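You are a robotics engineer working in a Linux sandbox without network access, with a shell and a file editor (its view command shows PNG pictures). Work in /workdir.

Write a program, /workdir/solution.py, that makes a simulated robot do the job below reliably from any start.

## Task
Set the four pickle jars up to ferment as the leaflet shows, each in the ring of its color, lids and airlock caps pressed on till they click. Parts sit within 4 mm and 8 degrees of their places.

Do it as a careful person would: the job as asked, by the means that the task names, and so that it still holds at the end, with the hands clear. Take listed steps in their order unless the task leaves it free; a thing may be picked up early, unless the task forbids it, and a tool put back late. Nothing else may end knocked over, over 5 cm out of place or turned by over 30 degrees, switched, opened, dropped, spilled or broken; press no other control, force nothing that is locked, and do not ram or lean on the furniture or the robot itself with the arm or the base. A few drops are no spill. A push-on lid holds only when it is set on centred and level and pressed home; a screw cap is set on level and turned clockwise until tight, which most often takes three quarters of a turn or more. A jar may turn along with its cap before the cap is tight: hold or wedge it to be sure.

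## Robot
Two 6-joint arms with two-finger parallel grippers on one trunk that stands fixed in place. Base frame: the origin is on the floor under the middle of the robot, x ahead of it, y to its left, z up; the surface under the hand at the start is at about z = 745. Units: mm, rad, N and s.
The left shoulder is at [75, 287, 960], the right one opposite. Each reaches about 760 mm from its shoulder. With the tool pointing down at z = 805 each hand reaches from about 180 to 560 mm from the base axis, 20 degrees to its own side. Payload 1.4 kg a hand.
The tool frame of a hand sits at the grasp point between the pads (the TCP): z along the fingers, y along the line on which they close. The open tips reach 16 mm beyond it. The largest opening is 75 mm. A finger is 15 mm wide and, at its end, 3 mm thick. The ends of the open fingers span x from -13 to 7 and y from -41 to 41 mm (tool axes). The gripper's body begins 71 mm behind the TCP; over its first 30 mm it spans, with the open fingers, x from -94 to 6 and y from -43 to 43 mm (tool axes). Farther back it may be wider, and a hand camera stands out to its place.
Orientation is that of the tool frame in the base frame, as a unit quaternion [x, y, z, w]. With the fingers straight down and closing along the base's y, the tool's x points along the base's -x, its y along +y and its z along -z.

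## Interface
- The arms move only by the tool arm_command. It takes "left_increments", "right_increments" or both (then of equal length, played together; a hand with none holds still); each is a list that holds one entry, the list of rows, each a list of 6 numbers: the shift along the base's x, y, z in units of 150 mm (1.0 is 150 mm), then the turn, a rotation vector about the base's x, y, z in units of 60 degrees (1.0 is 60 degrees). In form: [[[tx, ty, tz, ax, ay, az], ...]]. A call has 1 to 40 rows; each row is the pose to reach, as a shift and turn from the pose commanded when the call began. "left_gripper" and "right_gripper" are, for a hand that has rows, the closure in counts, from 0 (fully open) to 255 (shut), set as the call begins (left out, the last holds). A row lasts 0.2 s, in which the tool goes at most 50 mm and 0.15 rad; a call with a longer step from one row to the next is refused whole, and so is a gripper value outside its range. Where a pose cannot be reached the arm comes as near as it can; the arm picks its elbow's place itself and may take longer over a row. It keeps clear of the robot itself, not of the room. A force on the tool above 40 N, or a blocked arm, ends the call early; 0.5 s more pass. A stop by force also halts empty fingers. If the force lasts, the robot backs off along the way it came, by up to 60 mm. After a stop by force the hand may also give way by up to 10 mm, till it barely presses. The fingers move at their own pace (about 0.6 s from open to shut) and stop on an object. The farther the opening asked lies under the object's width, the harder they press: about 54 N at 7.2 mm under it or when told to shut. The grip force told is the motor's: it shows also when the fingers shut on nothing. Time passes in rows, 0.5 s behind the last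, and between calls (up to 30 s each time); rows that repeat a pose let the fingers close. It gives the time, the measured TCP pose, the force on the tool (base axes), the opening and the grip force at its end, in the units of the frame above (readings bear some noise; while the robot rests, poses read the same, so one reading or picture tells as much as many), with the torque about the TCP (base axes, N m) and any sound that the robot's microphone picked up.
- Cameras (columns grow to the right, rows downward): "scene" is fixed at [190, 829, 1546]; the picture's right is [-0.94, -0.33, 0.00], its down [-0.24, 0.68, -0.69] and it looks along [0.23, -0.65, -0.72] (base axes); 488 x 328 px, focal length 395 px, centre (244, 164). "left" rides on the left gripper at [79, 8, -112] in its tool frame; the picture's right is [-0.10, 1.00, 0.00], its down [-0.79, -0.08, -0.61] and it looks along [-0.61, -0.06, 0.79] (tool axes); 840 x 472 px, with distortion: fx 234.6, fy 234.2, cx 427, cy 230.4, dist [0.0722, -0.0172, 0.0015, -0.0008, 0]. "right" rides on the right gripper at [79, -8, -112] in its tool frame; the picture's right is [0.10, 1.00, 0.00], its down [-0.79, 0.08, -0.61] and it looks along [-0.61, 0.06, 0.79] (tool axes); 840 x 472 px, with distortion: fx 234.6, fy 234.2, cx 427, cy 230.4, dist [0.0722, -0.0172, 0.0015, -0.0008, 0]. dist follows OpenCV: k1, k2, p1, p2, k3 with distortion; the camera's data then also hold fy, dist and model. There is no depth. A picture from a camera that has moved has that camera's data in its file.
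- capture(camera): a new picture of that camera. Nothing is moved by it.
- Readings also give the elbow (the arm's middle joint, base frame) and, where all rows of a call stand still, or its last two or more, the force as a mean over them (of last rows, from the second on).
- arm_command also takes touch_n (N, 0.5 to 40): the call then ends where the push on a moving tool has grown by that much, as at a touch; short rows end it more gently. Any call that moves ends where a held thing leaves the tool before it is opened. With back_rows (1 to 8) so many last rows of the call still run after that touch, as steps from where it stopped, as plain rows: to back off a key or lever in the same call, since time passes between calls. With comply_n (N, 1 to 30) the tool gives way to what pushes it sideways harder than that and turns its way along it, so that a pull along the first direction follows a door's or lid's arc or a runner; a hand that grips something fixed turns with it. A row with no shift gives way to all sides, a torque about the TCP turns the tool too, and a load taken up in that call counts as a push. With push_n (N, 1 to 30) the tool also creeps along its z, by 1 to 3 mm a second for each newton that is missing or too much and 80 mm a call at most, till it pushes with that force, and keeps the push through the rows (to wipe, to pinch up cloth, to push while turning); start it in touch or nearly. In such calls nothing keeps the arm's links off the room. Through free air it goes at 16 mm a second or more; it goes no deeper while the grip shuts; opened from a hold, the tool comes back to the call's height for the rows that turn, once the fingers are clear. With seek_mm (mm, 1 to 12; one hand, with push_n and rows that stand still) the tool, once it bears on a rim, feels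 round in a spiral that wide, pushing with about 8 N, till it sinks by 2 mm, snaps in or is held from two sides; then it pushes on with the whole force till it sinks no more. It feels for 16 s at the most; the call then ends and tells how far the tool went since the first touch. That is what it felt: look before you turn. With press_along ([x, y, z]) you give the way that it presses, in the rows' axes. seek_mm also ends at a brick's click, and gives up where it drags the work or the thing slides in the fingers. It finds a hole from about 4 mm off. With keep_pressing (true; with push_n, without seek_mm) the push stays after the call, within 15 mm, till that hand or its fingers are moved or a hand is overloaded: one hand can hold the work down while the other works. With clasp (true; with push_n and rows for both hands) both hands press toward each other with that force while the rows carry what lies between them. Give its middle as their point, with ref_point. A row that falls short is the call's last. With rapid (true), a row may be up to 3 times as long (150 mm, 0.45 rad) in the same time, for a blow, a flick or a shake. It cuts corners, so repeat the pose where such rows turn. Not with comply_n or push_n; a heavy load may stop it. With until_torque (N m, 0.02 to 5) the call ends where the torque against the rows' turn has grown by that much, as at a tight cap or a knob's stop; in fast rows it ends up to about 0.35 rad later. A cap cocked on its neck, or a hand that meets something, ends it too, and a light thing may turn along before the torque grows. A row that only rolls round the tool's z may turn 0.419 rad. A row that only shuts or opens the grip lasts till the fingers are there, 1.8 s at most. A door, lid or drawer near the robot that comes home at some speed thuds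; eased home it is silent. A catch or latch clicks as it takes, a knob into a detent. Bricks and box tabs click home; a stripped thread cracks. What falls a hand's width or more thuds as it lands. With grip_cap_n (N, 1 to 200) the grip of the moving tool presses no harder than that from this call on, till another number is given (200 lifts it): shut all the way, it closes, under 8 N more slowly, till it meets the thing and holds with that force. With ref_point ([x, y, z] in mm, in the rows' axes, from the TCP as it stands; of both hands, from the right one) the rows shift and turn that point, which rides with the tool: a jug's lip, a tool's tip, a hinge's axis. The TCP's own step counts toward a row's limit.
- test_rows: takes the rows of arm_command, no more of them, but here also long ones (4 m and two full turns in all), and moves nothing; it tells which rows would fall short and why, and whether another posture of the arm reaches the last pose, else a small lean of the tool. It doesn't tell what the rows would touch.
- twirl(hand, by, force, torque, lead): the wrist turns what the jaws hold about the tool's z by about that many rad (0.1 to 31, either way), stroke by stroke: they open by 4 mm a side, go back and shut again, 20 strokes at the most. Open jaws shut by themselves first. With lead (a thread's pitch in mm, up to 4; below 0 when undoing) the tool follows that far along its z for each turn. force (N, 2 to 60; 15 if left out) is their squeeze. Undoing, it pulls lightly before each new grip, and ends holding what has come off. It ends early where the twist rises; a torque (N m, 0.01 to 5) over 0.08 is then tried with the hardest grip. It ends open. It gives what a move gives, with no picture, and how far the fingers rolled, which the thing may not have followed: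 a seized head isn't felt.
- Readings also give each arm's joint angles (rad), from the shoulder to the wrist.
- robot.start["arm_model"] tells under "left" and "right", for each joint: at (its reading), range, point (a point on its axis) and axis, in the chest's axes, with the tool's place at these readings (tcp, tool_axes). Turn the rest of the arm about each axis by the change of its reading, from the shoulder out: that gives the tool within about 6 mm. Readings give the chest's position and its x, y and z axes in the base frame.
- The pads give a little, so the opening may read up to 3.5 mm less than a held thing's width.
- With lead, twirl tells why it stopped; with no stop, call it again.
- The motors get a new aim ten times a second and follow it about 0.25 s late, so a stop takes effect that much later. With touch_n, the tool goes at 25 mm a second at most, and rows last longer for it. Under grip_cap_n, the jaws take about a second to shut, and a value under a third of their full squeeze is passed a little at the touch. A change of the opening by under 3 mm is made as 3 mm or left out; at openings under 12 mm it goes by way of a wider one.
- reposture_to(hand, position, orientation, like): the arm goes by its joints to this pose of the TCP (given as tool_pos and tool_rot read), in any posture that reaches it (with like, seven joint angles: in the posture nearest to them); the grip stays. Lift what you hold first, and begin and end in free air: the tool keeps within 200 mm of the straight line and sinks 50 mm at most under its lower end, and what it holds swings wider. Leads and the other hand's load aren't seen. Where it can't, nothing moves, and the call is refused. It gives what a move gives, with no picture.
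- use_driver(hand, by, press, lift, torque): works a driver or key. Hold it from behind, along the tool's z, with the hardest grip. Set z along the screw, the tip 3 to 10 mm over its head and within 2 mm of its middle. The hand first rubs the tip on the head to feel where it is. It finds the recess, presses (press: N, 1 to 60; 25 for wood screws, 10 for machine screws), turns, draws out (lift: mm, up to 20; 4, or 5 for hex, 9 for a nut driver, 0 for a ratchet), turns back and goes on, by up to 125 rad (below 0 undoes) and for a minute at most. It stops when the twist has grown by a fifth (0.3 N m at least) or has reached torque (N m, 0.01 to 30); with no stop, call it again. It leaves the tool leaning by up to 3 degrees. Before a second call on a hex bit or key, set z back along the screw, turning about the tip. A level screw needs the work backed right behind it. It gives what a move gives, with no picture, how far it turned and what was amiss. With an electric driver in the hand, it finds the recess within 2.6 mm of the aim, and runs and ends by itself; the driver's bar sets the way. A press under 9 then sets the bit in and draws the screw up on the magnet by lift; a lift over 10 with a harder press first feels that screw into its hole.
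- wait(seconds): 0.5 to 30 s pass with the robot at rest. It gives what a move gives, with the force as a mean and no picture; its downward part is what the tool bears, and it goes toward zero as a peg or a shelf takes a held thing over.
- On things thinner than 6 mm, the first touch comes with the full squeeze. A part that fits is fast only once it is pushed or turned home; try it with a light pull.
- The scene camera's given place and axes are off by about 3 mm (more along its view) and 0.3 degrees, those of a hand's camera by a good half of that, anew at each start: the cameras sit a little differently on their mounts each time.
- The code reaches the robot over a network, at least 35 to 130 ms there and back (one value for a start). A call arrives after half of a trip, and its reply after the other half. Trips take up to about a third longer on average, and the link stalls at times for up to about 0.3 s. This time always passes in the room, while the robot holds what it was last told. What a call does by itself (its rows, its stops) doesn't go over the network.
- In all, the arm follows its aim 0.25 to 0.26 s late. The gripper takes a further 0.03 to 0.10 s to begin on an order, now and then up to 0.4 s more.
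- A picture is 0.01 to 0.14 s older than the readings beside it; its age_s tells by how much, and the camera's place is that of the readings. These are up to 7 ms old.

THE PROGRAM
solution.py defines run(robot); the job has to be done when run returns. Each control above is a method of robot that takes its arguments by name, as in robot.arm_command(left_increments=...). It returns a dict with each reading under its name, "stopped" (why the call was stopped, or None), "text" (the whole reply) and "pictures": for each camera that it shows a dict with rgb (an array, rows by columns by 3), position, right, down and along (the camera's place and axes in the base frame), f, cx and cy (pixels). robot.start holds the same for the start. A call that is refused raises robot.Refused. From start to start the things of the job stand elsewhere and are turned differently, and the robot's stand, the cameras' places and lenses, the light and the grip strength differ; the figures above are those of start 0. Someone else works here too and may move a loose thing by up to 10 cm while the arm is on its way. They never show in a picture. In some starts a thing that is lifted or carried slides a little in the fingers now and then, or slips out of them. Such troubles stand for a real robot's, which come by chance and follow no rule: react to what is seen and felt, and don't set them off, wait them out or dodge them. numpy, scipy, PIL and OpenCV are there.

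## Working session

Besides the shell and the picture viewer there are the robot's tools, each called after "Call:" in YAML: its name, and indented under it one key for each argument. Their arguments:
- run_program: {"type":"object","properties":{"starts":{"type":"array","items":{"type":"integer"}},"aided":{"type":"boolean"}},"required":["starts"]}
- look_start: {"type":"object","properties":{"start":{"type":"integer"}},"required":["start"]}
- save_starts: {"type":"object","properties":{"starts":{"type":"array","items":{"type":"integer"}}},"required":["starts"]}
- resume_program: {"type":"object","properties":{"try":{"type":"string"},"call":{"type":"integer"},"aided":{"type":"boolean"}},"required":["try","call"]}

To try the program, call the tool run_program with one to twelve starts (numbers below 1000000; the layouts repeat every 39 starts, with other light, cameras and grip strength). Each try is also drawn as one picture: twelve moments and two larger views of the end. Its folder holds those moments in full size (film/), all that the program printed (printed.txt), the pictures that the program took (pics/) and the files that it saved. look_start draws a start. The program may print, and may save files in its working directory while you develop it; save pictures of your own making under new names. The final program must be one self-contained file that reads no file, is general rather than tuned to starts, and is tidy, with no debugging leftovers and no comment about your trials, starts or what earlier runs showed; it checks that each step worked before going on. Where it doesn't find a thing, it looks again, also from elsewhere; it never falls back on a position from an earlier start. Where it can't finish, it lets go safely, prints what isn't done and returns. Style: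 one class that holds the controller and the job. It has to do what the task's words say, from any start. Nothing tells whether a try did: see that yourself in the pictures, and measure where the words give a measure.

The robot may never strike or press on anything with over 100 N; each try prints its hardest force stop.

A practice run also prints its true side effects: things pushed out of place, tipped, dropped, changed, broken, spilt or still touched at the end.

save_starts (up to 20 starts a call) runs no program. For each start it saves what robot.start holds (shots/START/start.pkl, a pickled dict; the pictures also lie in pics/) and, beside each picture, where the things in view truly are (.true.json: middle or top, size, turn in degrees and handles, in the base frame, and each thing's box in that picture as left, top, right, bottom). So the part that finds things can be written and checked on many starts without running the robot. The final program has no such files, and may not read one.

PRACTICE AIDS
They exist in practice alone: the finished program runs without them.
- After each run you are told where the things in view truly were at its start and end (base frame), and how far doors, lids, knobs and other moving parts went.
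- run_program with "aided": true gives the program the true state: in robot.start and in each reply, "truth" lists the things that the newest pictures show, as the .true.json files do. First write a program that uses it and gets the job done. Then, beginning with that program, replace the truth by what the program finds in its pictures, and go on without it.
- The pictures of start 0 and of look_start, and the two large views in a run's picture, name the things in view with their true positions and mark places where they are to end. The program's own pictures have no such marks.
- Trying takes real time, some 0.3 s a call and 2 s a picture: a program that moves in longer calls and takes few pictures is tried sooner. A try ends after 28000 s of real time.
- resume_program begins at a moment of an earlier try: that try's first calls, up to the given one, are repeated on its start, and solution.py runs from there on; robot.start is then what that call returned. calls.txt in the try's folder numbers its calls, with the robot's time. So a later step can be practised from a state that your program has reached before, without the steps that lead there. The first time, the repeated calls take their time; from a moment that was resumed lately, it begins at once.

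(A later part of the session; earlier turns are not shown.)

```bash
cd /workdir; grep -h -E 'DROPS|FORCED' runs/029_start4[1257]/log.txt | sed 's/np.float64//g' | cut -c1-170; awk '/DELIVER airlock/{n++} n>=4' runs/029_start65/log.txt | head -0; grep -n -E 'DELIVER (airlock|lid)|!!|pressed False|PUT' runs/029_start65/log.txt | cut -c1-110
```

```text
DROPS {('jar', 2): (0.7), ('weight', 3): (0.5), ('lid', 2): (0.0), ('airlock', 1): (0.7), ('cap', 1): (0.7)}
    FORCED DROP at [424.3 -90.1 908.3]
DROPS {('jar', 0): (0.5), ('weight', 2): (0.3), ('lid', 1): (0.7), ('airlock', 0): (0.5), ('cap', 0): (0.0)}
    FORCED DROP at [302.1 133.9 919.7]
DROPS {('jar', 3): (0.3), ('weight', 2): (0.3), ('lid', 2): (0.5), ('airlock', 2): (0.7), ('cap', 2): (0.3)}
    FORCED DROP at [473.5 247.5 952.1]
    FORCED DROP at [382.8 311.4 859.8]
    FORCED DROP at [446.7 -77.8 887.6]
    FORCED DROP at [451.5 -57.8 913. ]
    FORCED DROP at [ 391.6 -335.8  859.8]
DROPS {('jar', 0): (0.5), ('weight', 2): (0.5), ('lid', 1): (0.3), ('airlock', 0): (0.0), ('cap', 0): (0.7)}
    FORCED DROP at [424.  217.9 910.6]
    FORCED DROP at [358.6 222.  884.3]
    FORCED DROP at [ 460.3 -181.6  881.7]
    FORCED DROP at [ 521.2 -384.1  826.7]
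    FORCED DROP at [411.3  38.8 971.1]
16:    pressed False
39:    pressed False
66:!! Setback: the jar does not show where it was
146:339 DELIVER lid green right lean 29 drop 0 gap 6.6
161:362 DELIVER lid orange right lean 21 drop 0 gap 5.8
177:387 DELIVER lid purple right lean 45 drop 0 gap 5.7
193:414 DELIVER lid yellow right lean 53 drop 0 gap 5.6
210:441 DELIVER airlock green right lean 37 drop 0 gap 13.1
224:463 DELIVER airlock orange right lean 21 drop 0 gap 13.3
240:491 DELIVER airlock purple right lean 45 drop 0 gap 13.1
256:519 DELIVER airlock yellow right lean 80 drop 0 gap 8.8
260:529 DELIVER airlock yellow right lean 79 drop 0 gap 5.9
270:    pressed False
275:    pressed False
280:    pressed False
283:575 DELIVER airlock yellow right lean 82 drop 0 gap 6.6
288:    pressed False
294:    pressed False
299:    pressed False
304:    pressed False
307:!! Setback: the lid does not show where it was
314:640 DELIVER airlock yellow right lean 80 drop 0 gap 7.5
393:!! Setback: right hand out of reach, approached as far as the arm can
401:785 PUT DOWN
402:!! Setback: something holds the right hand back
409:805 PUT DOWN
411:!! Setback: the airlock has to be taken anew
421:!! Setback: the fingers have missed the airlock
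431:!! Setback: the fingers have missed the airlock
441:!! Setback: the fingers have missed the airlock
451:!! Setback: the fingers have missed the airlock
460:!! Setback: the airlock does not show where it was
461:!! Not done in the yellow ring: airlock, cap
462:!! END [5, 5, 5, 3] calls 1005 t 2067 cpu 213
```

```bash
cd /workdir && sed -n '250,325p' runs/029_start65/log.txt | cut -c1-165
```

```text
510 FETCH airlock right [ 510.9 -521.3  759.1] tilt 89 lean 80 w30 h30 gap 13.6 t=1014 cpu=103
    sight 513 [0.3 1.1 0.1] 0.3deg [50] hv [-1.2  0.9 -5.3]
    sight 515 [-0.3  0.   0.1] 0.0deg [48] hv [ 0.5 -0.1  0.5]
    down miss [-0.8 -0.3  0. ] F [-1.6  0.1  2.3] trim [ 1.6 -7.9 -3.6 -0.8  0.   1. ] [ 1  1  1 -1  1  1]
    lift 519 [0. 0. 0.] 0.0deg [45] 45 61
    width 29.1 grip [ 0.5 -2.   0.1]
519 DELIVER airlock yellow right lean 80 drop 0 gap 8.8
    load 523 [0.5 0.6 3.9] 1.0deg goal [ 0.1 -0.4  0. ] off [ 2.1  4.5 52. ] tilt 1.6 (44, 47, 54) ERR [ 0.   3.7 -1. ] hv [ 0.5 -0.1  0.5]
    load 526 [2.4 0.4 0.5] 1.8deg goal [ 0.5 -0.9  0. ] off [ 1.6  1.3 25.8] tilt 1.5 (49, 49, 56) ERR [ 1.8  4.3 -0.2] hv [-1.1 -0.1  0.3]
    load 529 [2.4 0.8 0.7] 1.3deg goal [ 0.  -1.1  0. ] off [ 2.3  1.7 25.4] tilt 1.4 [50, 60] ERR [3.9 6.2 0.4] hv [ 0.5  0.3 -0.4]
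529 DELIVER airlock yellow right lean 79 drop 0 gap 5.9
    load 533 [ 1.6 -0.4  1.3] 3.4deg goal [-0.   0.9  0. ] off [ 2.1 -1.1 46.6] tilt 3.0 (43, 47, 54) ERR [5.7 5.4 2.5] hv [ 0.5  0.3 -0.4]
    load 536 [-1.3  0.3 -1.1] 2.7deg goal [ 0.9 -1.3  0. ] off [-1.7  0.3 24.3] tilt 2.7 (41, 50, 54) ERR [2.5 7.5 0.3] hv [-0.2 -0.2  0.4]
    load 539 [-0.1 -0.1 -0.9] 2.0deg goal [ 0.9 -1.4  0. ] off [-2.5  0.3 24.9] tilt 1.9 (42, 46, 58) ERR [ 1.2  9.  -0.2] hv [-0.8 -0.4  0.7]
    load 542 [-0.2  0.1  0.1] 2.3deg goal [ 0.8 -0.8  0. ] off [-1.4  0.8 24.7] tilt 2.3 (42, 46, 52) ERR [ 0.4  9.7 -0.3] hv [ 0.5  0.7 -0.5]
    load 545 [ 0.2 -0.6 -0.4] 2.6deg goal [ 0.6 -1.   0. ] off [-2.3  0.7 23.7] tilt 2.8 (42, 46, 51) ERR [ 0.1 10.1 -0.3] hv [-0.5 -0.3 -0.9]
    load 548 [-0.5  0.2  0.7] 3.6deg goal [-0.5  0.4  0. ] off [-0.4 -2.8 24.7] tilt 3.5 (39, 42, 49) ERR [-0.3 10.1 -0.3] hv [-0.2 -0.8 -1. ]
    load 551 [0.3 0.1 0.7] 1.5deg goal [-0.1 -0.2  0. ] off [ 1.1  0.6 25.9] tilt 1.4 (42, 44, 47) ERR [ 0.5 10.1  0.9] hv [ 0.2 -0.2  0.2]
      push0 z+18.4 F [ 0.8 -0.4  5. ] xy [1.9 1.5] tilt 1.6
      push4 z+18.6 F [-0.4 -1.4  4.4] xy [2.4 1.6] tilt 1.9
    pressed False
    load 556 [-0.8 -1.2  0.2] 1.1deg goal [2.8 1.5 0. ] off [-2.5 -1.7 46.9] tilt 2.5 [51, 42] ERR [-3.2  6.2 -0.2] hv [ 0.2 -0.2  0.2]
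    load 559 [-0.4  0.2 -0.7] 0.2deg goal [1.1 1.2 0. ] off [-2.1 -0.4 24.7] tilt 0.3 (49, 49, 48) ERR [-4.2  6.7  0.7] hv [0.5 0.4 0.4]
      push0 z+17.9 F [ 1.1 -0.8  5.5] xy [1.3 1.3] tilt 1.5
      push4 z+17.9 F [ 0.2 -1.3  3. ] xy [1.4 1.3] tilt 1.7
    pressed False
    load 564 [ 0.6 -0.4 -0.2] 0.8deg goal [-1.   1.2  0. ] off [ 1.6 -1.1 46.4] tilt 1.4 [50, 45] ERR [-2.8  4.2 -0.6] hv [0.5 0.4 0.4]
    load 567 [-0.7  0.9 -0.2] 0.8deg goal [ 0.8 -0.5  0. ] off [-2.7  0.2 25.2] tilt 1.0 [50, 47] ERR [-4.   5.7  0.2] hv [-0.3 -0.6  0.4]
      push0 z+17.4 F [1.7 0.8 5.1] xy [1.1 2.8] tilt 1.7
      push4 z+17.5 F [ 1.4 -0.9  6.4] xy [1.  3.5] tilt 1.8
    pressed False
    load 572 [ 0.8 -0.7  0.2] 0.8deg goal [-0.6  0.6  0. ] off [ 1.   1.8 47.2] tilt 2.1 [50, 48] ERR [-3.7  5.   0.2] hv [-0.3 -0.6  0.4]
    load 575 [-0.4  0.3 -0.1] 0.5deg goal [ 0.6 -0.5  0. ] off [-1.5  1.8 25.3] tilt 0.5 [52, 48] ERR [-4.7  5.9  0.3] hv [0.1 0.4 0.4]
575 DELIVER airlock yellow right lean 82 drop 0 gap 6.6
    load 579 [-0.4 -1.5 -0.6] 1.2deg goal [ 0.9 -0.5  0. ] off [-1.9 -2.1 43.1] tilt 1.5 (45, 48, 44) ERR [-5.3  3.5 -0.9] hv [0.1 0.4 0.4]
    load 582 [ 0.2 -0.6 -0.9] 1.2deg goal [0.6 0.5 0. ] off [-0.3 -0.3 23.8] tilt 1.1 (42, 45, 48) ERR [-6.5  4.2 -1.2] hv [-0.2  0.3 -0.3]
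      push0 z+16.2 F [-2.1 -1.3  5.7] xy [0.4 1.1] tilt 1.0
      push4 z+16.2 F [ 0.1 -2.5  4.3] xy [0.9 1.2] tilt 1.1
    pressed False
    load 587 [ 0.6 -0.1 -0.6] 1.1deg goal [-1.6  0.6  0. ] off [ 1.2  0.3 45.9] tilt 2.1 (48, 50, 44) ERR [-4.3  2.3 -2.1] hv [-0.2  0.3 -0.3]
    load 590 [-0.7  0.3  0.5] 1.0deg goal [ 1.2 -0.6  0. ] off [-1.2  1.1 26.2] tilt 1.0 (44, 46, 48) ERR [-6.4  3.6 -0.8] hv [ 0.6 -0.2  0.6]
    load 593 [0.2 0.1 0.7] 0.5deg goal [-0.3  0.3  0. ] off [ 1.1 -0.6 25.7] tilt 0.2 (43, 47, 46) ERR [-6.   3.5 -0.3] hv [ 0.5 -0.1  0. ]
      push0 z+17.3 F [ 0.6 -1.5  6.2] xy [4.4 0.6] tilt 1.6
      push4 z+17.4 F [ 0.8 -0.9  5.3] xy [4.6 0.6] tilt 1.9
    pressed False
    load 598 [-0.2  0.3 -0.8] 1.3deg goal [-0.  -0.3  0. ] off [ 3.8 -0.9 45.5] tilt 1.2 (48, 49, 42) ERR [-5.6  3.6 -1.5] hv [ 0.5 -0.1  0. ]
    load 601 [ 0.4 -0.3  0.4] 0.7deg goal [0.1 0.8 0. ] off [-0.1  0.3 25.6] tilt 0.5 (45, 46, 49) ERR [-6.1  3.  -0.4] hv [ 0.4 -0.1  0.3]
      push0 z+16.8 F [ 0.5 -1.1  6.1] xy [2.2 2.2] tilt 1.6
      push4 z+16.9 F [-0.3 -1.6  4.6] xy [2.5 2.4] tilt 1.8
    pressed False
    load 606 [ 0.4 -0.1 -0.6] 0.2deg goal [-3.9  1.4  0. ] off [ 7.4 -0.8 45.3] tilt 1.9 [52, 50] ERR [-0.6 -0.1 -1.7] hv [ 0.4 -0.1  0.3]
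    load 609 [-0.6  0.5  0.9] 0.2deg goal [0.6 0.3 0. ] off [-1.8  0.5 26. ] tilt 0.3 (44, 45, 51) ERR [-2.8  1.7 -1. ] hv [-0.2 -0.3  0.1]
      push0 z+15.5 F [ 0.6 -2.1  5.4] xy [1.3 2.6] tilt 1.3
      push4 z+13.7 F [-0.4 -1.   5.8] xy [-0.8  2.6] tilt 1.0
    pressed False
    load 614 [ 0.3 -0.5 -0.7] 0.8deg goal [-1.5  0.8  0. ] off [-0.3  0.2 45.9] tilt 0.3 [52, 48] ERR [ 0.6  0.3 -2.1] hv [-0.2 -0.3  0.1]
    load 617 [-0.2 -0.3  0.8] 1.9deg goal [0. 0. 0.] off [ 0.5 -0.8 26. ] tilt 1.9 (46, 47, 52) ERR [-0.1  0.1 -1. ] hv [ 0.2 -0.2  0.2]
!! Setback: the lid does not show where it was
617 SURVEY 
    sits 640 True [57] [0.7 0.3 0.3] 0.3deg
    sits 640 True [56] [0.2 0.8 0.4] 1.1deg
    sits 640 True [56] [-0.4  0.6 -0.1] 0.6deg
    sits 640 True [76] [-1.8  0.3  0.1] 0.8deg
WORLD 640 n 20 caddy [489.5 -70.3 744.9] [4, 4, 4, 3] c(426,-362,761;1|93/83) c(426,-249,761;0|87/78) c(464,-312,761;0|87/80) c(563,-538,751;1|87/66) a(420,-288,1106
640 DELIVER airlock yellow right lean 80 drop 0 gap 7.5
    load 644 [-1.   0.5 -0.2] 1.9deg goal [0.1 1.2 0. ] off [-1.1  0.7 45.7] tilt 2.3 [55, 52] ERR [-0.1  0.3 -1.3] hv [ 0.2 -0.2  0.2]
    load 647 [ 0.2 -0.   0.9] 2.5deg goal [0.4 0.2 0. ] off [-0.4  0.7 26.8] tilt 2.7 [50, 55] ERR [ 0.2  0.3 -1.2] hv [-1.6  0.   0.8]
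    load 650 [ 0.1 -0.1  0.5] 1.4deg goal [-0. -0.  0.] off [-0.4  0.5 25.8] tilt 1.2 [50, 60] ERR [ 0.2  0.5 -0.2] hv [0.1 0.2 0.3]
      push0 z+13.6 F [0.9 0.2 5.2] xy [0.9 0.3] tilt 1.3
      push4 z+3.5 F [ 1.2 -0.1  3.9] xy [-3.3 -2.3] tilt 0.9
      push0 z-0.2 F [2.2 0.7 3.9] xy [-0.4  0.1] tilt 1.1
      push8 z-1.1 F [2.  1.1 0.7] xy [-0.3 -0.2] tilt 1.1
      push18 z-0.7 F [ 1.1  0.9 -1.9] xy [-0.2 -0.1] tilt 1.5
    pressed True
    sits 659 True [47] [ 1.5 -0.4 -0.6] 1.7deg
659 FETCH cap right [ 425.6 -361.9  760.9] tilt 1 lean 37 w36 h16 gap 14.0 t=1314 cpu=157
```

```bash
cd /workdir; ls; ls src; wc -l src/*
```

```text
__pycache__
an1.py
an2.py
an3.py
an4.py
an5.py
anch.pkl
build.py
cols.pkl
cols2.pkl
cols3.pkl
core.py
dev.py
dev2.py
e1.py
e2.py
e3.py
ed.py
exp.py
kin.py
kin0.py
o1.txt
o2.txt
pal.py
pics
rp.py
runs
selfcol.pkl
sfm.py
shots
sn.py
solution.py
src
st.py
start0
t1.py
t10.py
t11.py
t12.py
t13.py
t14.py
t15.py
t16.py
t17.py
t18.py
t19.py
t2.py
t20.py
t21.py
t22.py
t23.py
t24.py
t25.py
t26.py
t27.py
t28.py
t29.py
t3.py
t30.py
t31.py
t32.py
t33.py
t34.py
t35.py
t36.py
t37.py
t38.py
t39.py
t4.py
t40.py
t41.py
t42.py
t43.py
t44.py
t45.py
t46.py
t47.py
t48.py
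t49.py
t5.py
t50.py
t51.py
t52.py
t53.py
t6.py
t7.py
t8.py
t9.py
tl.py
truthlib.py
v
w25.pkl
00_head.py
10_geo.py
20_calib.py
30_shapes.py
40_fit.py
50_find.py
60_plan.py
70_control.py
75_look.py
80_job.py
85_act.py
99_run.py
   15 src/00_head.py
  139 src/10_geo.py
  156 src/20_calib.py
  196 src/30_shapes.py
  210 src/40_fit.py
  355 src/50_find.py
  179 src/60_plan.py
  232 src/70_control.py
  204 src/75_look.py
   62 src/80_job.py
  183 src/85_act.py
    4 src/99_run.py
 1935 total
```

```bash
cd /workdir; cat src/00_head* src/10_geo* src/20_calib* src/30_shapes*
```

```text
"""Sets up the fermenting kit: jars into their rings, then weights, lids, airlocks and caps.

Lengths are in mm and angles in rad. A pose is a pair (position, rotation matrix). Every part is a
body of revolution, placed by the middle of its underside (foot) and the direction of its axis.
"""
import contextlib
import functools
import itertools
from types import SimpleNamespace as Record

import cv2
import numpy as np
from scipy import linalg, ndimage, sparse
from scipy.spatial.transform import Rotation

# ---------------------------------------------------------------------------------- geometry

TABLE, BOARD = 745.0, 755.0
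UP = np.array([0.0, 0.0, 1.0])
SIDE = {"left": 1, "right": -1}
OTHER = {"left": "right", "right": "left"}
Q_MIN = np.array([-2.583, -1.536, 0.45, -1.536, 0.035, -2.059])
Q_MAX = np.array([3.019, 2.059, 3.054, 1.536, 3.107, 2.059])
UPPER_ARM, FOREARM, WRIST_LINK = 264.0, np.array([245.0, 0.0, 60.0]), 74.0
WRIST_TO_TCP = np.array([44.0, 0.0, 166.3])


def copy_of(record, **changes):
    return Record(**{**vars(record), **changes})


def norm(v):
    return np.linalg.norm(v, axis=-1)


def unit(v):
    return np.asarray(v, float) / np.maximum(norm(v), 1e-9)[..., None]


def turn(axis, angle):
    """Rotation matrices about a coordinate axis (0, 1 or 2)."""
    i, j = (axis + 1) % 3, (axis + 2) % 3
    m = np.zeros(np.shape(angle) + (3, 3))
    m[..., axis, axis] = 1
    m[..., i, i] = m[..., j, j] = np.cos(angle)
    m[..., j, i] = np.sin(angle)
    m[..., i, j] = -m[..., j, i]
    return m


SPINS = turn(2, np.radians(np.arange(0, 360, 10)))


def rot(vector):
    return Rotation.from_rotvec(vector).as_matrix()


def rotvec(matrix):
    return Rotation.from_matrix(matrix).as_rotvec()


def apply(matrix, vector):
    return (matrix @ np.asarray(vector, float)[..., None])[..., 0]


def angle_between(a, b):
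    return np.arctan2(norm(np.cross(a, b)), np.sum(a * b, axis=-1))


def align(a, b):
    """The smallest rotation that takes direction a to direction b."""
    return rot(unit(np.cross(a, b) + [1e-12, 0, 0]) * angle_between(a, b))


def tool_down(yaw, pitch, bank=0.0):
    """The tool pointing down, then leaned toward the heading yaw by pitch and sideways by bank."""
    return turn(2, yaw) @ turn(1, -np.asarray(pitch)) @ turn(0, bank) @ np.diag([-1.0, 1.0, -1.0])


def arm_base(hand):
    return np.array([60.0, 300.0 * SIDE[hand], 960.0])


def chain(hand, q):
    """Shoulder, elbow, wrist pitch joint, wrist centre, TCP and tool rotation for joint angles."""
    side, q = SIDE[hand], np.asarray(q)
    r = turn(2, -side * q[..., 0])
    shoulder = arm_base(hand) + 20 * r[..., 0]
    r = r @ turn(1, q[..., 1])
    elbow = shoulder + UPPER_ARM * r[..., 2]
    r = r @ turn(1, q[..., 2] - np.pi / 2)
    knuckle = elbow + r @ FOREARM
    r = r @ turn(1, q[..., 3])
    wrist = knuckle + WRIST_LINK * r[..., 0]
    r = r @ turn(2, side * (q[..., 4] - np.pi / 2)) @ turn(0, -side * q[..., 5]) @ turn(1, np.pi / 2)
    return shoulder, elbow, knuckle, wrist, wrist + r @ WRIST_TO_TCP, r


def forward(hand, q):
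    return chain(hand, q)[4:]


def inverse(hand, p, r):
    """Joint angles for tool poses, elbow up; NaN where a pose is out of reach."""
    side, length = SIDE[hand], norm(FOREARM)
    w = p - r @ WRIST_TO_TCP - arm_base(hand)
    heading = np.arctan2(w[..., 1], w[..., 0])
    local = turn(2, -heading) @ r @ turn(1, -np.pi / 2)
    yaw = np.arcsin(np.clip(local[..., 1, 0], -1, 1))
    pitch = np.pi / 2 - np.arctan2(local[..., 0, 0], -local[..., 2, 0])
    rest = turn(2, -yaw) @ turn(1, -pitch) @ local
    roll = np.arctan2(rest[..., 2, 1], rest[..., 1, 1])
    out = np.hypot(w[..., 0], w[..., 1]) - 20 - WRIST_LINK * np.cos(pitch)
    up = w[..., 2] + WRIST_LINK * np.sin(pitch)
    cos = (out**2 + up**2 - UPPER_ARM**2 - length**2) / (2 * UPPER_ARM * length)
    bend = np.arccos(np.where(np.abs(cos) <= 1, cos, np.nan))
    shoulder = np.arctan2(out, up) - np.arctan2(length * np.sin(bend), UPPER_ARM + length * cos)
    elbow = bend + np.arctan2(FOREARM[2], FOREARM[0])
    return np.stack([-side * heading, shoulder, elbow, pitch - shoulder - elbow + np.pi / 2,
                     side * yaw + np.pi / 2, -side * roll], -1)


def joint_room(q):
    """The least distance of any joint from its limits; negative where there is no solution."""
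    return np.nan_to_num(np.minimum(q - Q_MIN, Q_MAX - q).min(-1), nan=-1.0)


def jacobian(hand, q):
    """Tool shift (mm) and turn (rad) for each radian of each joint."""
    p, r = forward(hand, q + np.vstack([np.zeros(6), 1e-5 * np.eye(6)]))
    return np.hstack([p[1:] - p[0], rotvec(r[1:] @ r[0].T)]).T / 1e-5


def project(view, points):
    """Pixels and depths of points in a hand camera's picture."""
    local = (points - view.position) @ view.rotation
    depth = np.maximum(local[..., 2], 1e-3)
    x, y = local[..., 0] / depth, local[..., 1] / depth
    k1, k2, p1, p2 = view.dist[:4]
    r2 = np.minimum(x * x + y * y, 3.9)
    radial = 1 + r2 * (k1 + k2 * r2)
    u = x * radial + 2 * p1 * x * y + p2 * (r2 + 2 * x * x)
    v = y * radial + p1 * (r2 + 2 * y * y) + 2 * p2 * x * y
    return np.stack([u, v], -1) * view.focal + view.centre, np.where(r2 < 3.9, local[..., 2], -1.0)


def unproject(view, pixels):
    """Normalised image coordinates of pixels."""
    matrix = np.array([[view.focal[0], 0, view.centre[0]], [0, view.focal[1], view.centre[1]], [0, 0, 1]])
    stop = (cv2.TERM_CRITERIA_COUNT, 30, 0)
    pixels = np.asarray(pixels, float).reshape(-1, 1, 2)
    return cv2.undistortPointsIter(pixels, matrix, view.dist, None, None, stop)[:, 0]


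# ------------------------------------------------------------------------------- calibration
# An arm's error model holds, in this order: the joints' zero offsets, their sag under gravity,
# and the shift and turn of the camera on its mount and of the arm on its stand.

BACKLASH = np.array([0.0024, 0.0014, 0.0007, 0.001, 0.0022, 0.0015])
ERROR_MEAN = np.r_[0, 0.003, 0.006, 0.005, 0, 0, 0, 0.0008, 0, 0.005, 0.015, 0,
                   -0.7, 0.3, -1.5, 0, 0, 0, 0, 0, -4, 0, -0.02, 0]
ERROR_SPREAD = np.r_[0.018, 0.009, 0.011, 0.04, 0.03, 0.05, 1e-6, 0.0005, 0.0008, 0.003, 0.007, 1e-6,
                     1.5, 1.3, 1.8, 0.003, 0.003, 0.001, 1.2, 0.7, 2.5, 0.004, 0.009, 0.001]
VIEW_SPREAD = np.array([0.35] * 3 + [0.0012] * 3)


def gravity_torque(hand, q):
    """Rough torque (N m) that the arm's own weight puts on each joint."""
    steps = np.asarray(q)[..., None, :] + np.vstack([np.zeros(6), 1e-4 * np.eye(6)])
    shoulder, elbow, knuckle, wrist, _, r = chain(hand, steps)
    energy = 0.00981 * (0.5 * shoulder + 1.2 * elbow + 0.7 * knuckle + 1.35 * wrist + 63 * r[..., 2])[..., 2]
    return (energy[..., :1] - energy[..., 1:]) / 1e-4


def joint_error(hand, error, q, lag):
    return error[:6] + error[6:12] * gravity_torque(hand, q) - BACKLASH * np.tanh(lag / 0.005)


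def true_pose(hand, error, q, lag=0.0):
    """Where the tool truly is when the motors read q and trail their command by lag."""
    p, r = forward(hand, q + joint_error(hand, error, q, lag))
    stand = rot(error[21:24])
    return arm_base(hand) + error[18:21] + apply(stand, p - arm_base(hand)), stand @ r


def motor_angles(hand, error, p, r):
    """The motor readings at which the tool truly has these poses."""
    stand = rot(error[21:24]).T
    q = inverse(hand, arm_base(hand) + apply(stand, p - arm_base(hand) - error[18:21]), stand @ r)
    return q - joint_error(hand, error, q - error[:6], 0.0)


def camera_pose(view, error):
    """A picture's true camera pose, from the pose that the readings gave for it."""
    p0, r0 = forward(view.hand, view.q)
    p, r = true_pose(view.hand, error, view.q, view.lag)
    return (p + r @ (r0.T @ (view.told[0] - p0) + error[12:15]),
            r @ rot(error[15:18]) @ r0.T @ view.told[1])


def feature_tracks(views):
    """Texture points seen in three or more views: view index, point index, image coordinates."""
    sift = cv2.SIFT_create(1500, contrastThreshold=0.015, enable_precise_upscale=True)
    places, looks = [], []
    for view in views:
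        keys, look = sift.detectAndCompute(cv2.cvtColor(view.rgb, cv2.COLOR_RGB2GRAY), view.free)
        places.append(unproject(view, [key.pt for key in keys]))
        looks.append(np.sqrt(look / look.sum(1, keepdims=True)))
    first = np.cumsum([0] + [len(p) for p in places])
    links = []
    for i, j in itertools.combinations(range(len(views)), 2):
        alike = looks[i] @ looks[j].T
        a, b = np.arange(len(alike)), alike.argmax(1)
        mutual, best = alike.argmax(0)[b] == a, alike[a, b]
        alike[a, b] = 0
        a = np.flatnonzero(mutual & (1 - best < 0.64 * (1 - alike.max(1))))
        if len(a) >= 20:
            inlier = cv2.findEssentialMat(places[i][a], places[j][b[a]], np.eye(3), cv2.USAC_MAGSAC,
                                          0.999, 1 / views[i].focal[0])[1]
            if inlier is not None and inlier.sum() >= 20:
                a = a[inlier[:, 0] > 0]
                links.append(np.c_[first[i] + a, first[j] + b[a]])
    links = np.vstack(links)
    graph = sparse.coo_matrix((np.ones(len(links)), links.T), (first[-1], first[-1]))
    track = sparse.csgraph.connected_components(graph, directed=False)[1]
    owner = np.repeat(np.arange(len(views)), np.diff(first))
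    size = np.bincount(track)
    distinct = np.bincount(np.unique(np.c_[track, owner], axis=0)[:, 0])
    keep = ((size >= 3) & (size == distinct))[track]
    return owner[keep], np.unique(track[keep], return_inverse=True)[1], np.vstack(places)[keep]


def sum_by(index, values, count):
    total = np.zeros((count,) + values.shape[1:])
    np.add.at(total, index, values)
    return total


def error_slope(view, error):
    """How a picture's camera shifts and turns with each figure of its arm's error model."""
    p, r = camera_pose(view, error)
    nudged = [camera_pose(view, error + step) for step in 1e-6 * np.eye(len(error))]
    slope = np.array([np.r_[p1 - p, rotvec(r1 @ r.T)] for p1, r1 in nudged]).T / 1e-6
    return np.hstack([slope, 0 * slope] if view.hand == "left" else [0 * slope, slope])


def calibrate(views):
    """Bundle adjustment of both arms' error models over pictures of the still room.

    Corrects the views. Returns the models, a root of their covariance, the texture points and
    the median miss in pixels.
    """
    seen_by, point, seen_at = feature_tracks(views)
    count, n, size = point.max() + 1, len(views), len(ERROR_MEAN)
    mean = np.r_[ERROR_MEAN, ERROR_MEAN, np.zeros(6 * n)]
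    spread = np.r_[ERROR_SPREAD, ERROR_SPREAD, np.tile(VIEW_SPREAD, n)]
    state = mean.copy()
    errors = {"left": state[:size], "right": state[size:2 * size]}
    gain = views[0].focal[0] / (1 + np.sum(seen_at**2, 1))**0.25

    def cameras():
        positions, rotations, slope = [], [], np.zeros((6 * n, len(state)))
        slope[:, 2 * size:] = np.eye(6 * n)
        for k, view in enumerate(views):
            error, slack = errors[view.hand], state[2 * size + 6 * k:][:6]
            p, r = camera_pose(view, error)
            slope[6 * k:6 * k + 6, :2 * size] = error_slope(view, error)
            positions.append(p + slack[:3])
            rotations.append(rot(slack[3:]) @ r)
        return np.array(positions)[seen_by], np.array(rotations)[seen_by], slope

    for step, scale in enumerate([30, 20, 12, 8, 5, 3, 3, 2, 2, 1.5, 1.5, 1.5, 1.5, 1.5]):
        origin, axes, slope = cameras()
        if step in (0, 3, 6):
            ray = unit(apply(axes, np.c_[seen_at, np.ones(len(point))]))
            across = np.eye(3) - ray[:, :, None] * ray[:, None, :]
            points = apply(np.linalg.pinv(sum_by(point, across, count)), sum_by(point, apply(across, origin), count))
        arm = points[point] - origin
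        local = apply(axes.transpose(0, 2, 1), arm)
        depth = np.maximum(local[:, 2:], 20)
        miss = (local[:, :2] / depth - seen_at) * gain[:, None]
        weight = (local[:, 2] > 20) / (1 + (norm(miss) / scale)**2) / 0.5
        by_local = np.concatenate([np.broadcast_to(np.eye(2), (len(point), 2, 2)),
                                   -(local[:, :2] / depth)[..., None]], 2)
        by_point = (by_local * (gain * weight / depth[:, 0])[:, None, None]) @ axes.transpose(0, 2, 1)
        by_camera = np.concatenate([-by_point, np.cross(by_point, arm[:, None])], 2)
        residual = miss * weight[:, None]
        point_h = sum_by(point, by_point.transpose(0, 2, 1) @ by_point, count)
        point_g = sum_by(point, apply(by_point.transpose(0, 2, 1), residual), count)
        point_h += np.eye(3) / (30 + 0.3 * norm(points - [400, 0, 900]))[:, None, None]**2
        mixed = np.zeros((n, 6, count, 3))
        mixed[seen_by, :, point] = by_camera.transpose(0, 2, 1) @ by_point
        point_inverse = np.linalg.inv(point_h)
        reduce = np.einsum("aipj,pjk->aipk", mixed, point_inverse).reshape(6 * n, -1)
        mixed = mixed.reshape(6 * n, -1)
        h = sparse.block_diag(list(sum_by(seen_by, by_camera.transpose(0, 2, 1) @ by_camera, n))).toarray()
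        g = sum_by(seen_by, apply(by_camera.transpose(0, 2, 1), residual), n).ravel()
        h, g, slope = h - reduce @ mixed.T, g - reduce @ point_g.ravel(), slope * spread
        covariance = np.linalg.inv(slope.T @ h @ slope + np.eye(len(state)))
        change = -covariance @ (slope.T @ g + (state - mean) / spread)
        state += change * spread
        points -= apply(point_inverse, point_g + (mixed.T @ slope @ change).reshape(-1, 3))
    sound = np.bincount(point, norm(miss) < 1, count) >= 3
    for view, slack in zip(views, state[2 * size:].reshape(-1, 6)):
        p, r = camera_pose(view, errors[view.hand])
        view.position, view.rotation = p + slack[:3], rot(slack[3:]) @ r
    doubt = spread[:2 * size, None] * np.linalg.cholesky(covariance[:2 * size, :2 * size])
    return Record(errors=errors, doubt=doubt, points=points[sound], miss=np.median(norm(miss)))


# ------------------------------------------------------------------------------------ shapes
# A block is an upright prism with rounded corners and perhaps a bore: its middle x and y, half
# sides, corner radius, bore radius, low and high. Blocks take up room. Convex solids, given by
# 14 planes (outward normal and offset), hide what lies behind them. Circles (x, y, radius,
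# height) and walls (blocks) show as edges in a picture. All are in the thing's own frame.


def drum(radius, low, high, bore=-1e4, at=(0, 0)):
    return (*at, 0, 0, radius, bore, low, high)


def box(x, y, z):
    return (np.mean(x), np.mean(y), np.ptp(x) / 2, np.ptp(y) / 2, 0, -1e4, min(z), max(z))


def drum_solids(drums):
    around = np.arange(12) * np.pi / 6
    normals = np.c_[np.cos(around), np.sin(around)]
    planes = np.zeros((len(drums), 14, 4))
    planes[:, :12, :2] = normals
    planes[:, :12, 3] = -drums[:, :2] @ normals.T - 0.966 * drums[:, 4:5]
    planes[:, 12:, 2] = [-1, 1]
    planes[:, 12:, 3] = drums[:, 6:] * [1, -1]
    return planes


def shape(blocks, opaque=(), circles=(), walls=(), top=None):
    """The figures of a kind of thing; extent and span are its reach from its foot and its middle."""
    blocks = np.array(blocks, float)
    reach, height = norm(np.abs(blocks[:, :2]) + blocks[:, 2:4]) + blocks[:, 4], blocks[:, 7].max()
    corners = np.array([(-1, -1, 1), (1, -1, 1), (1, 1, 1), (-1, 1, 1)]) * top if top else np.zeros((0, 3))
    return Record(blocks=blocks, solids=drum_solids(np.reshape(opaque, (-1, 8))), walls=np.reshape(walls, (-1, 8)),
                  circles=[(0, 0, *circle)[-4:] for circle in circles], corners=corners, height=height,
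                  radius=blocks[:, 4].max(), extent=np.hypot(reach.max(), np.abs(blocks[:, 6:]).max()),
                  span=np.hypot(reach.max(), height / 2))


RING_PLACES = {"green": (-50, 50), "orange": (50, 50), "purple": (-50, -50), "yellow": (50, -50)}
RINGS = [drum(38.8, 15, 35, 32, at) for at in RING_PLACES.values()]
SOCKETS = [drum(13.6, 10, 30, at=(x, -95)) for x in (-105, -35, 35, 105)]
PLANK = box((-140, 140), (-135, 135), (0, 10))
SHAPES = {
    "caddy": shape(RINGS + [box((-100, 100), (-100, 100), (0, 15))], RINGS,
                   [(*at, 38.8, height) for at in RING_PLACES.values() for height in (15.2, 35)], RINGS),
    "board": shape([PLANK], top=(140, 135, 10)),
    "rack": shape(SOCKETS + [PLANK], SOCKETS, [(*socket[:2], *circle) for socket in SOCKETS
                                               for circle in ((13.6, 10.5), (13.6, 30), (5, 30))], SOCKETS, (140, 135, 10)),
    "jar": shape([drum(30, 0, 66), drum(30, 66, 85, 27), drum(26, 85, 98, 24)], [drum(27.4, 0, 65.5)],
                 [(30, 2), (27.5, 65.5), (25.5, 98)], [drum(29.5, 3, 78), drum(25.7, 88, 97)]),
    "weight": shape([drum(22, 0, 8), drum(7.5, 8, 26)], [drum(21.7, 0.4, 7.7), drum(7.3, 8, 23.3)],
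                    [(21.7, 0.4), (21.8, 7.7), (7.6, 23.3)], [drum(21.8, 0, 8), drum(7.3, 9, 23)]),
    "lid": shape([drum(30, 0, 13), drum(12.7, 13, 26)], [drum(29.6, 0, 13), drum(12.4, 13, 26)],
                 [(29.6, 0), (30, 13), (12.4, 13.3), (12.6, 26)], [drum(30, 0, 13), drum(12.6, 13, 26)]),
    "airlock": shape([drum(4.5, 0, 18), drum(15, 18, 60)], [],
                     [(14.7, 60), (13.6, 18.6), (8.9, 49.3)],
                     [drum(14.8, 20, 59), drum(4.7, 0, 15), drum(9, 26, 48)]),
    "cap": shape([drum(18, 0, 12)], [drum(17.5, 0.6, 11.4)],
                 [(17.7, 0.6), (17.5, 11.4), (15.3, 0.3)], [drum(17.6, 0, 11.7)]),
}
PARTS = ("jar", "weight", "lid", "airlock", "cap")
SEATS = {"jar": 15, "weight": 67, "lid": 88, "airlock": 8, "cap": 59}
VENTED_LID = copy_of(
    SHAPES["lid"], span=55,
    circles=SHAPES["lid"].circles + [(*rest, z + SEATS["airlock"]) for *rest, z in SHAPES["airlock"].circles],
    walls=np.vstack([SHAPES["lid"].walls, SHAPES["airlock"].walls + np.repeat([0, SEATS["airlock"]], [6, 2])]))


def thing_at(kind, p, r=np.eye(3), **more):
    """A thing of a kind, with its foot at p and its axis along the z of rotation r."""
    return Record(kind=kind, shape=SHAPES[kind], p=np.array(p, float), r=r, seated=kind not in PARTS,
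                  doubts=0, **more)


def obstacle(blocks, p=np.zeros(3), r=np.eye(3)):
    return Record(kind="obstacle", shape=shape(blocks), p=p, r=r)


def distance(points, thing, limit=70.0):
    """The signed distance of points from a thing, up to the limit."""
    blocks, result = thing.shape.blocks, np.full(len(points), limit)
    reach = blocks[:, 2:4] + blocks[:, 4:5]
    low = np.r_[(blocks[:, :2] - reach).min(0), blocks[:, 6].min()] - limit
    high = np.r_[(blocks[:, :2] + reach).max(0), blocks[:, 7].max()] + limit
    x, y, z = thing.r.T @ points.T - (thing.r.T @ thing.p)[:, None]
    near = np.flatnonzero((z < high[2]) & (x > low[0]) & (x < high[0]) & (y > low[1]) & (y < high[1]) & (z > low[2]))
    x, y, z = x[near], y[near], z[near]
    for at_x, at_y, half_x, half_y, radius, bore, bottom, top in blocks:
        out = corner(np.abs(x - at_x) - half_x, np.abs(y - at_y) - half_y)
        gap = corner(np.maximum(out - radius, bore - out), np.maximum(bottom - z, z - top))
        result[near] = np.minimum(result[near], gap)
    return result


def corner(a, b):
    """The signed distance from the corner of two square faces, given the distances from each."""
    return np.sqrt(np.maximum(a, 0)**2 + np.maximum(b, 0)**2) + np.minimum(np.maximum(a, b), 0)


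def rim_points(kind):
    """Points round the edges and walls of a part, in its own frame."""
    a = np.arange(10) * np.pi / 5
    return np.vstack([np.c_[radius * np.cos(a), radius * np.sin(a), np.full(10, height)]
                      for *_, radius, _, low, high in SHAPES[kind].blocks
                      for height in np.linspace(low, high, 2 + int((high - low) / 25))])


def placed(solids, p, r):
    normals = solids[..., :3] @ r.T
    return np.concatenate([normals, solids[..., 3:] - normals @ p[:, None]], -1)


def blocked(origin, points, solids):
    """Which points are hidden from the origin by any of the solids."""
    rays, planes = np.float32(points - origin), solids.transpose(1, 0, 2)
    start = np.float32(planes[..., :3] @ origin + planes[..., 3])
    rise = np.float32(planes[..., :3]) @ rays.T
    cross = -start[..., None] / np.where(np.abs(rise) < 1e-9, 1e-9, rise)
    enter = np.where(rise <= -1e-9, cross, 0).max(0)
    leave = np.where(rise > -1e-9, cross, 1).min(0)
    return (enter < np.minimum(leave, 1)).any(0)


# The hand is made of lofts: stacks of rectangles (z, x from, x to, y from, y to) in the tool frame.

FINGER = np.array([(16, -4, 4, 0, 2.5), (0, -13, 5, 0, 5.5), (-20, -31, 6, 0, 12), (-38, -56, 6, 0, 18),
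                   (-52, -90, 6, 0, 24), (-71, -90, 6, 0, 27)])
CAMERA = np.array([79.0, 0.0, -112.0])


def hand_lofts(hand, opening):
    """The camera, its stalk, the gripper's neck and body, and the two fingers."""
    y, finger = 8 * SIDE[hand], FINGER + [0, 0, 0, opening / 2, opening / 2]
    return [np.array(loft, float) for loft in (
        [(-109, 74, 97, y - 10, y + 10), (-132, 74, 97, y - 10, y + 10)],
        [(-120, -16, 74, y - 6, y + 6), (-132, -16, 74, y - 6, y + 6)],
        [(-90, -98, -16, -30, 30), (-190, -74, -16, -30, 30)],
        [(-59, -94, 6, -43, 43), (-90, -94, 6, -46, 46)],
        finger, finger[:, [0, 1, 2, 4, 3]] * [1, 1, 1, -1, -1])]


def loft_solids(lofts, grow):
    near, far = np.vstack([loft[:-1] for loft in lofts]), np.vstack([loft[1:] for loft in lofts])
    slope, sign = (far - near)[:, 1:] / (far - near)[:, :1], np.array([-1, 1, -1, 1])
    planes = np.zeros((len(near), 6, 4))
    planes[:, range(6), [0, 0, 1, 1, 2, 2]] = [*sign, 1, -1]
    planes[:, :4, 2] = -sign * slope
    planes[:, :, 3] = np.c_[-sign * (near[:, 1:] - slope * near[:, :1]), -near[:, 0], far[:, 0]] - grow
    return planes[:, np.arange(14) % 6]


@functools.cache
def hand_points(hand, opening):
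    """Points on the hand's skin, closest together at the fingertips."""
    points = []
    for loft in hand_lofts(hand, opening):
        levels = [z for z in (16, 11, 6, 0, -6, -13, -20, -29, -38, -120, -155) if loft[-1, 0] < z < loft[0, 0]]
        for z in {*levels, *loft[:, 0]}:
            x0, x1, y0, y1 = (np.interp(-z, -loft[:, 0], column) for column in loft.T[1:])
            step = min(9 + (16 - z) / 4, 26)
            xs, ys = (np.linspace(a, b, 1 + int(np.ceil((b - a) / step))) for a, b in ((x0, x1), (y0, y1)))
            points += [(x, y, z) for x in xs for y in ys if x in (x0, x1) or y in (y0, y1)]
    return np.array(points)


def links(hand, q):
    """The arm's links as rods: their ends and radii."""
    shoulder, elbow, knuckle, wrist, _, r = chain(hand, q)
    across = unit(np.cross(elbow - shoulder, knuckle - elbow))
    motor = wrist + 80 * unit(np.cross(wrist - knuckle, across))
    return [(shoulder, elbow, 45), (elbow, knuckle, 42), (knuckle, wrist, 40), (wrist, motor, 36)]


def arm_points(arm, q, opening, load):
    """Points of the arm, hand and load (tool frame) at each set of angles, and each one's radius."""
    p, r = true_pose(arm.hand, arm.error, q)
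    skin = np.vstack([hand_points(arm.hand, round(opening)), load])
    points, radii = [p[:, None] + skin @ r.transpose(0, 2, 1)], [np.clip(-skin[:, 2] / 25 - 0.5, 0, 4)]
    shares = [0.8, 1], np.arange(1, 8) / 7, [0.5, 1], [0.5, 1]
    for (start, end, radius), share in zip(links(arm.hand, q), shares):
        points.append(start[:, None] + (end - start)[:, None] * np.array(share)[:, None])
        radii.append(np.full(len(share), radius))
    return np.concatenate(points, 1), np.concatenate(radii)


def hand_blocks(hand, opening):
    return [box((min(a[1], b[1]), max(a[2], b[2])), (min(a[3], b[3]), max(a[4], b[4])), (a[0], b[0]))
            for loft in hand_lofts(hand, opening) for a, b in zip(loft, loft[1:])]


def arm_obstacles(arm, q, opening):
    """The hand and the links of an arm at these motor angles."""
    return [obstacle(hand_blocks(arm.hand, opening), *true_pose(arm.hand, arm.error, q))] + [
        obstacle([drum(radius, -radius, norm(end - start) + radius)], start, align(UP, end - start))
        for start, end, radius in links(arm.hand, q)]
```

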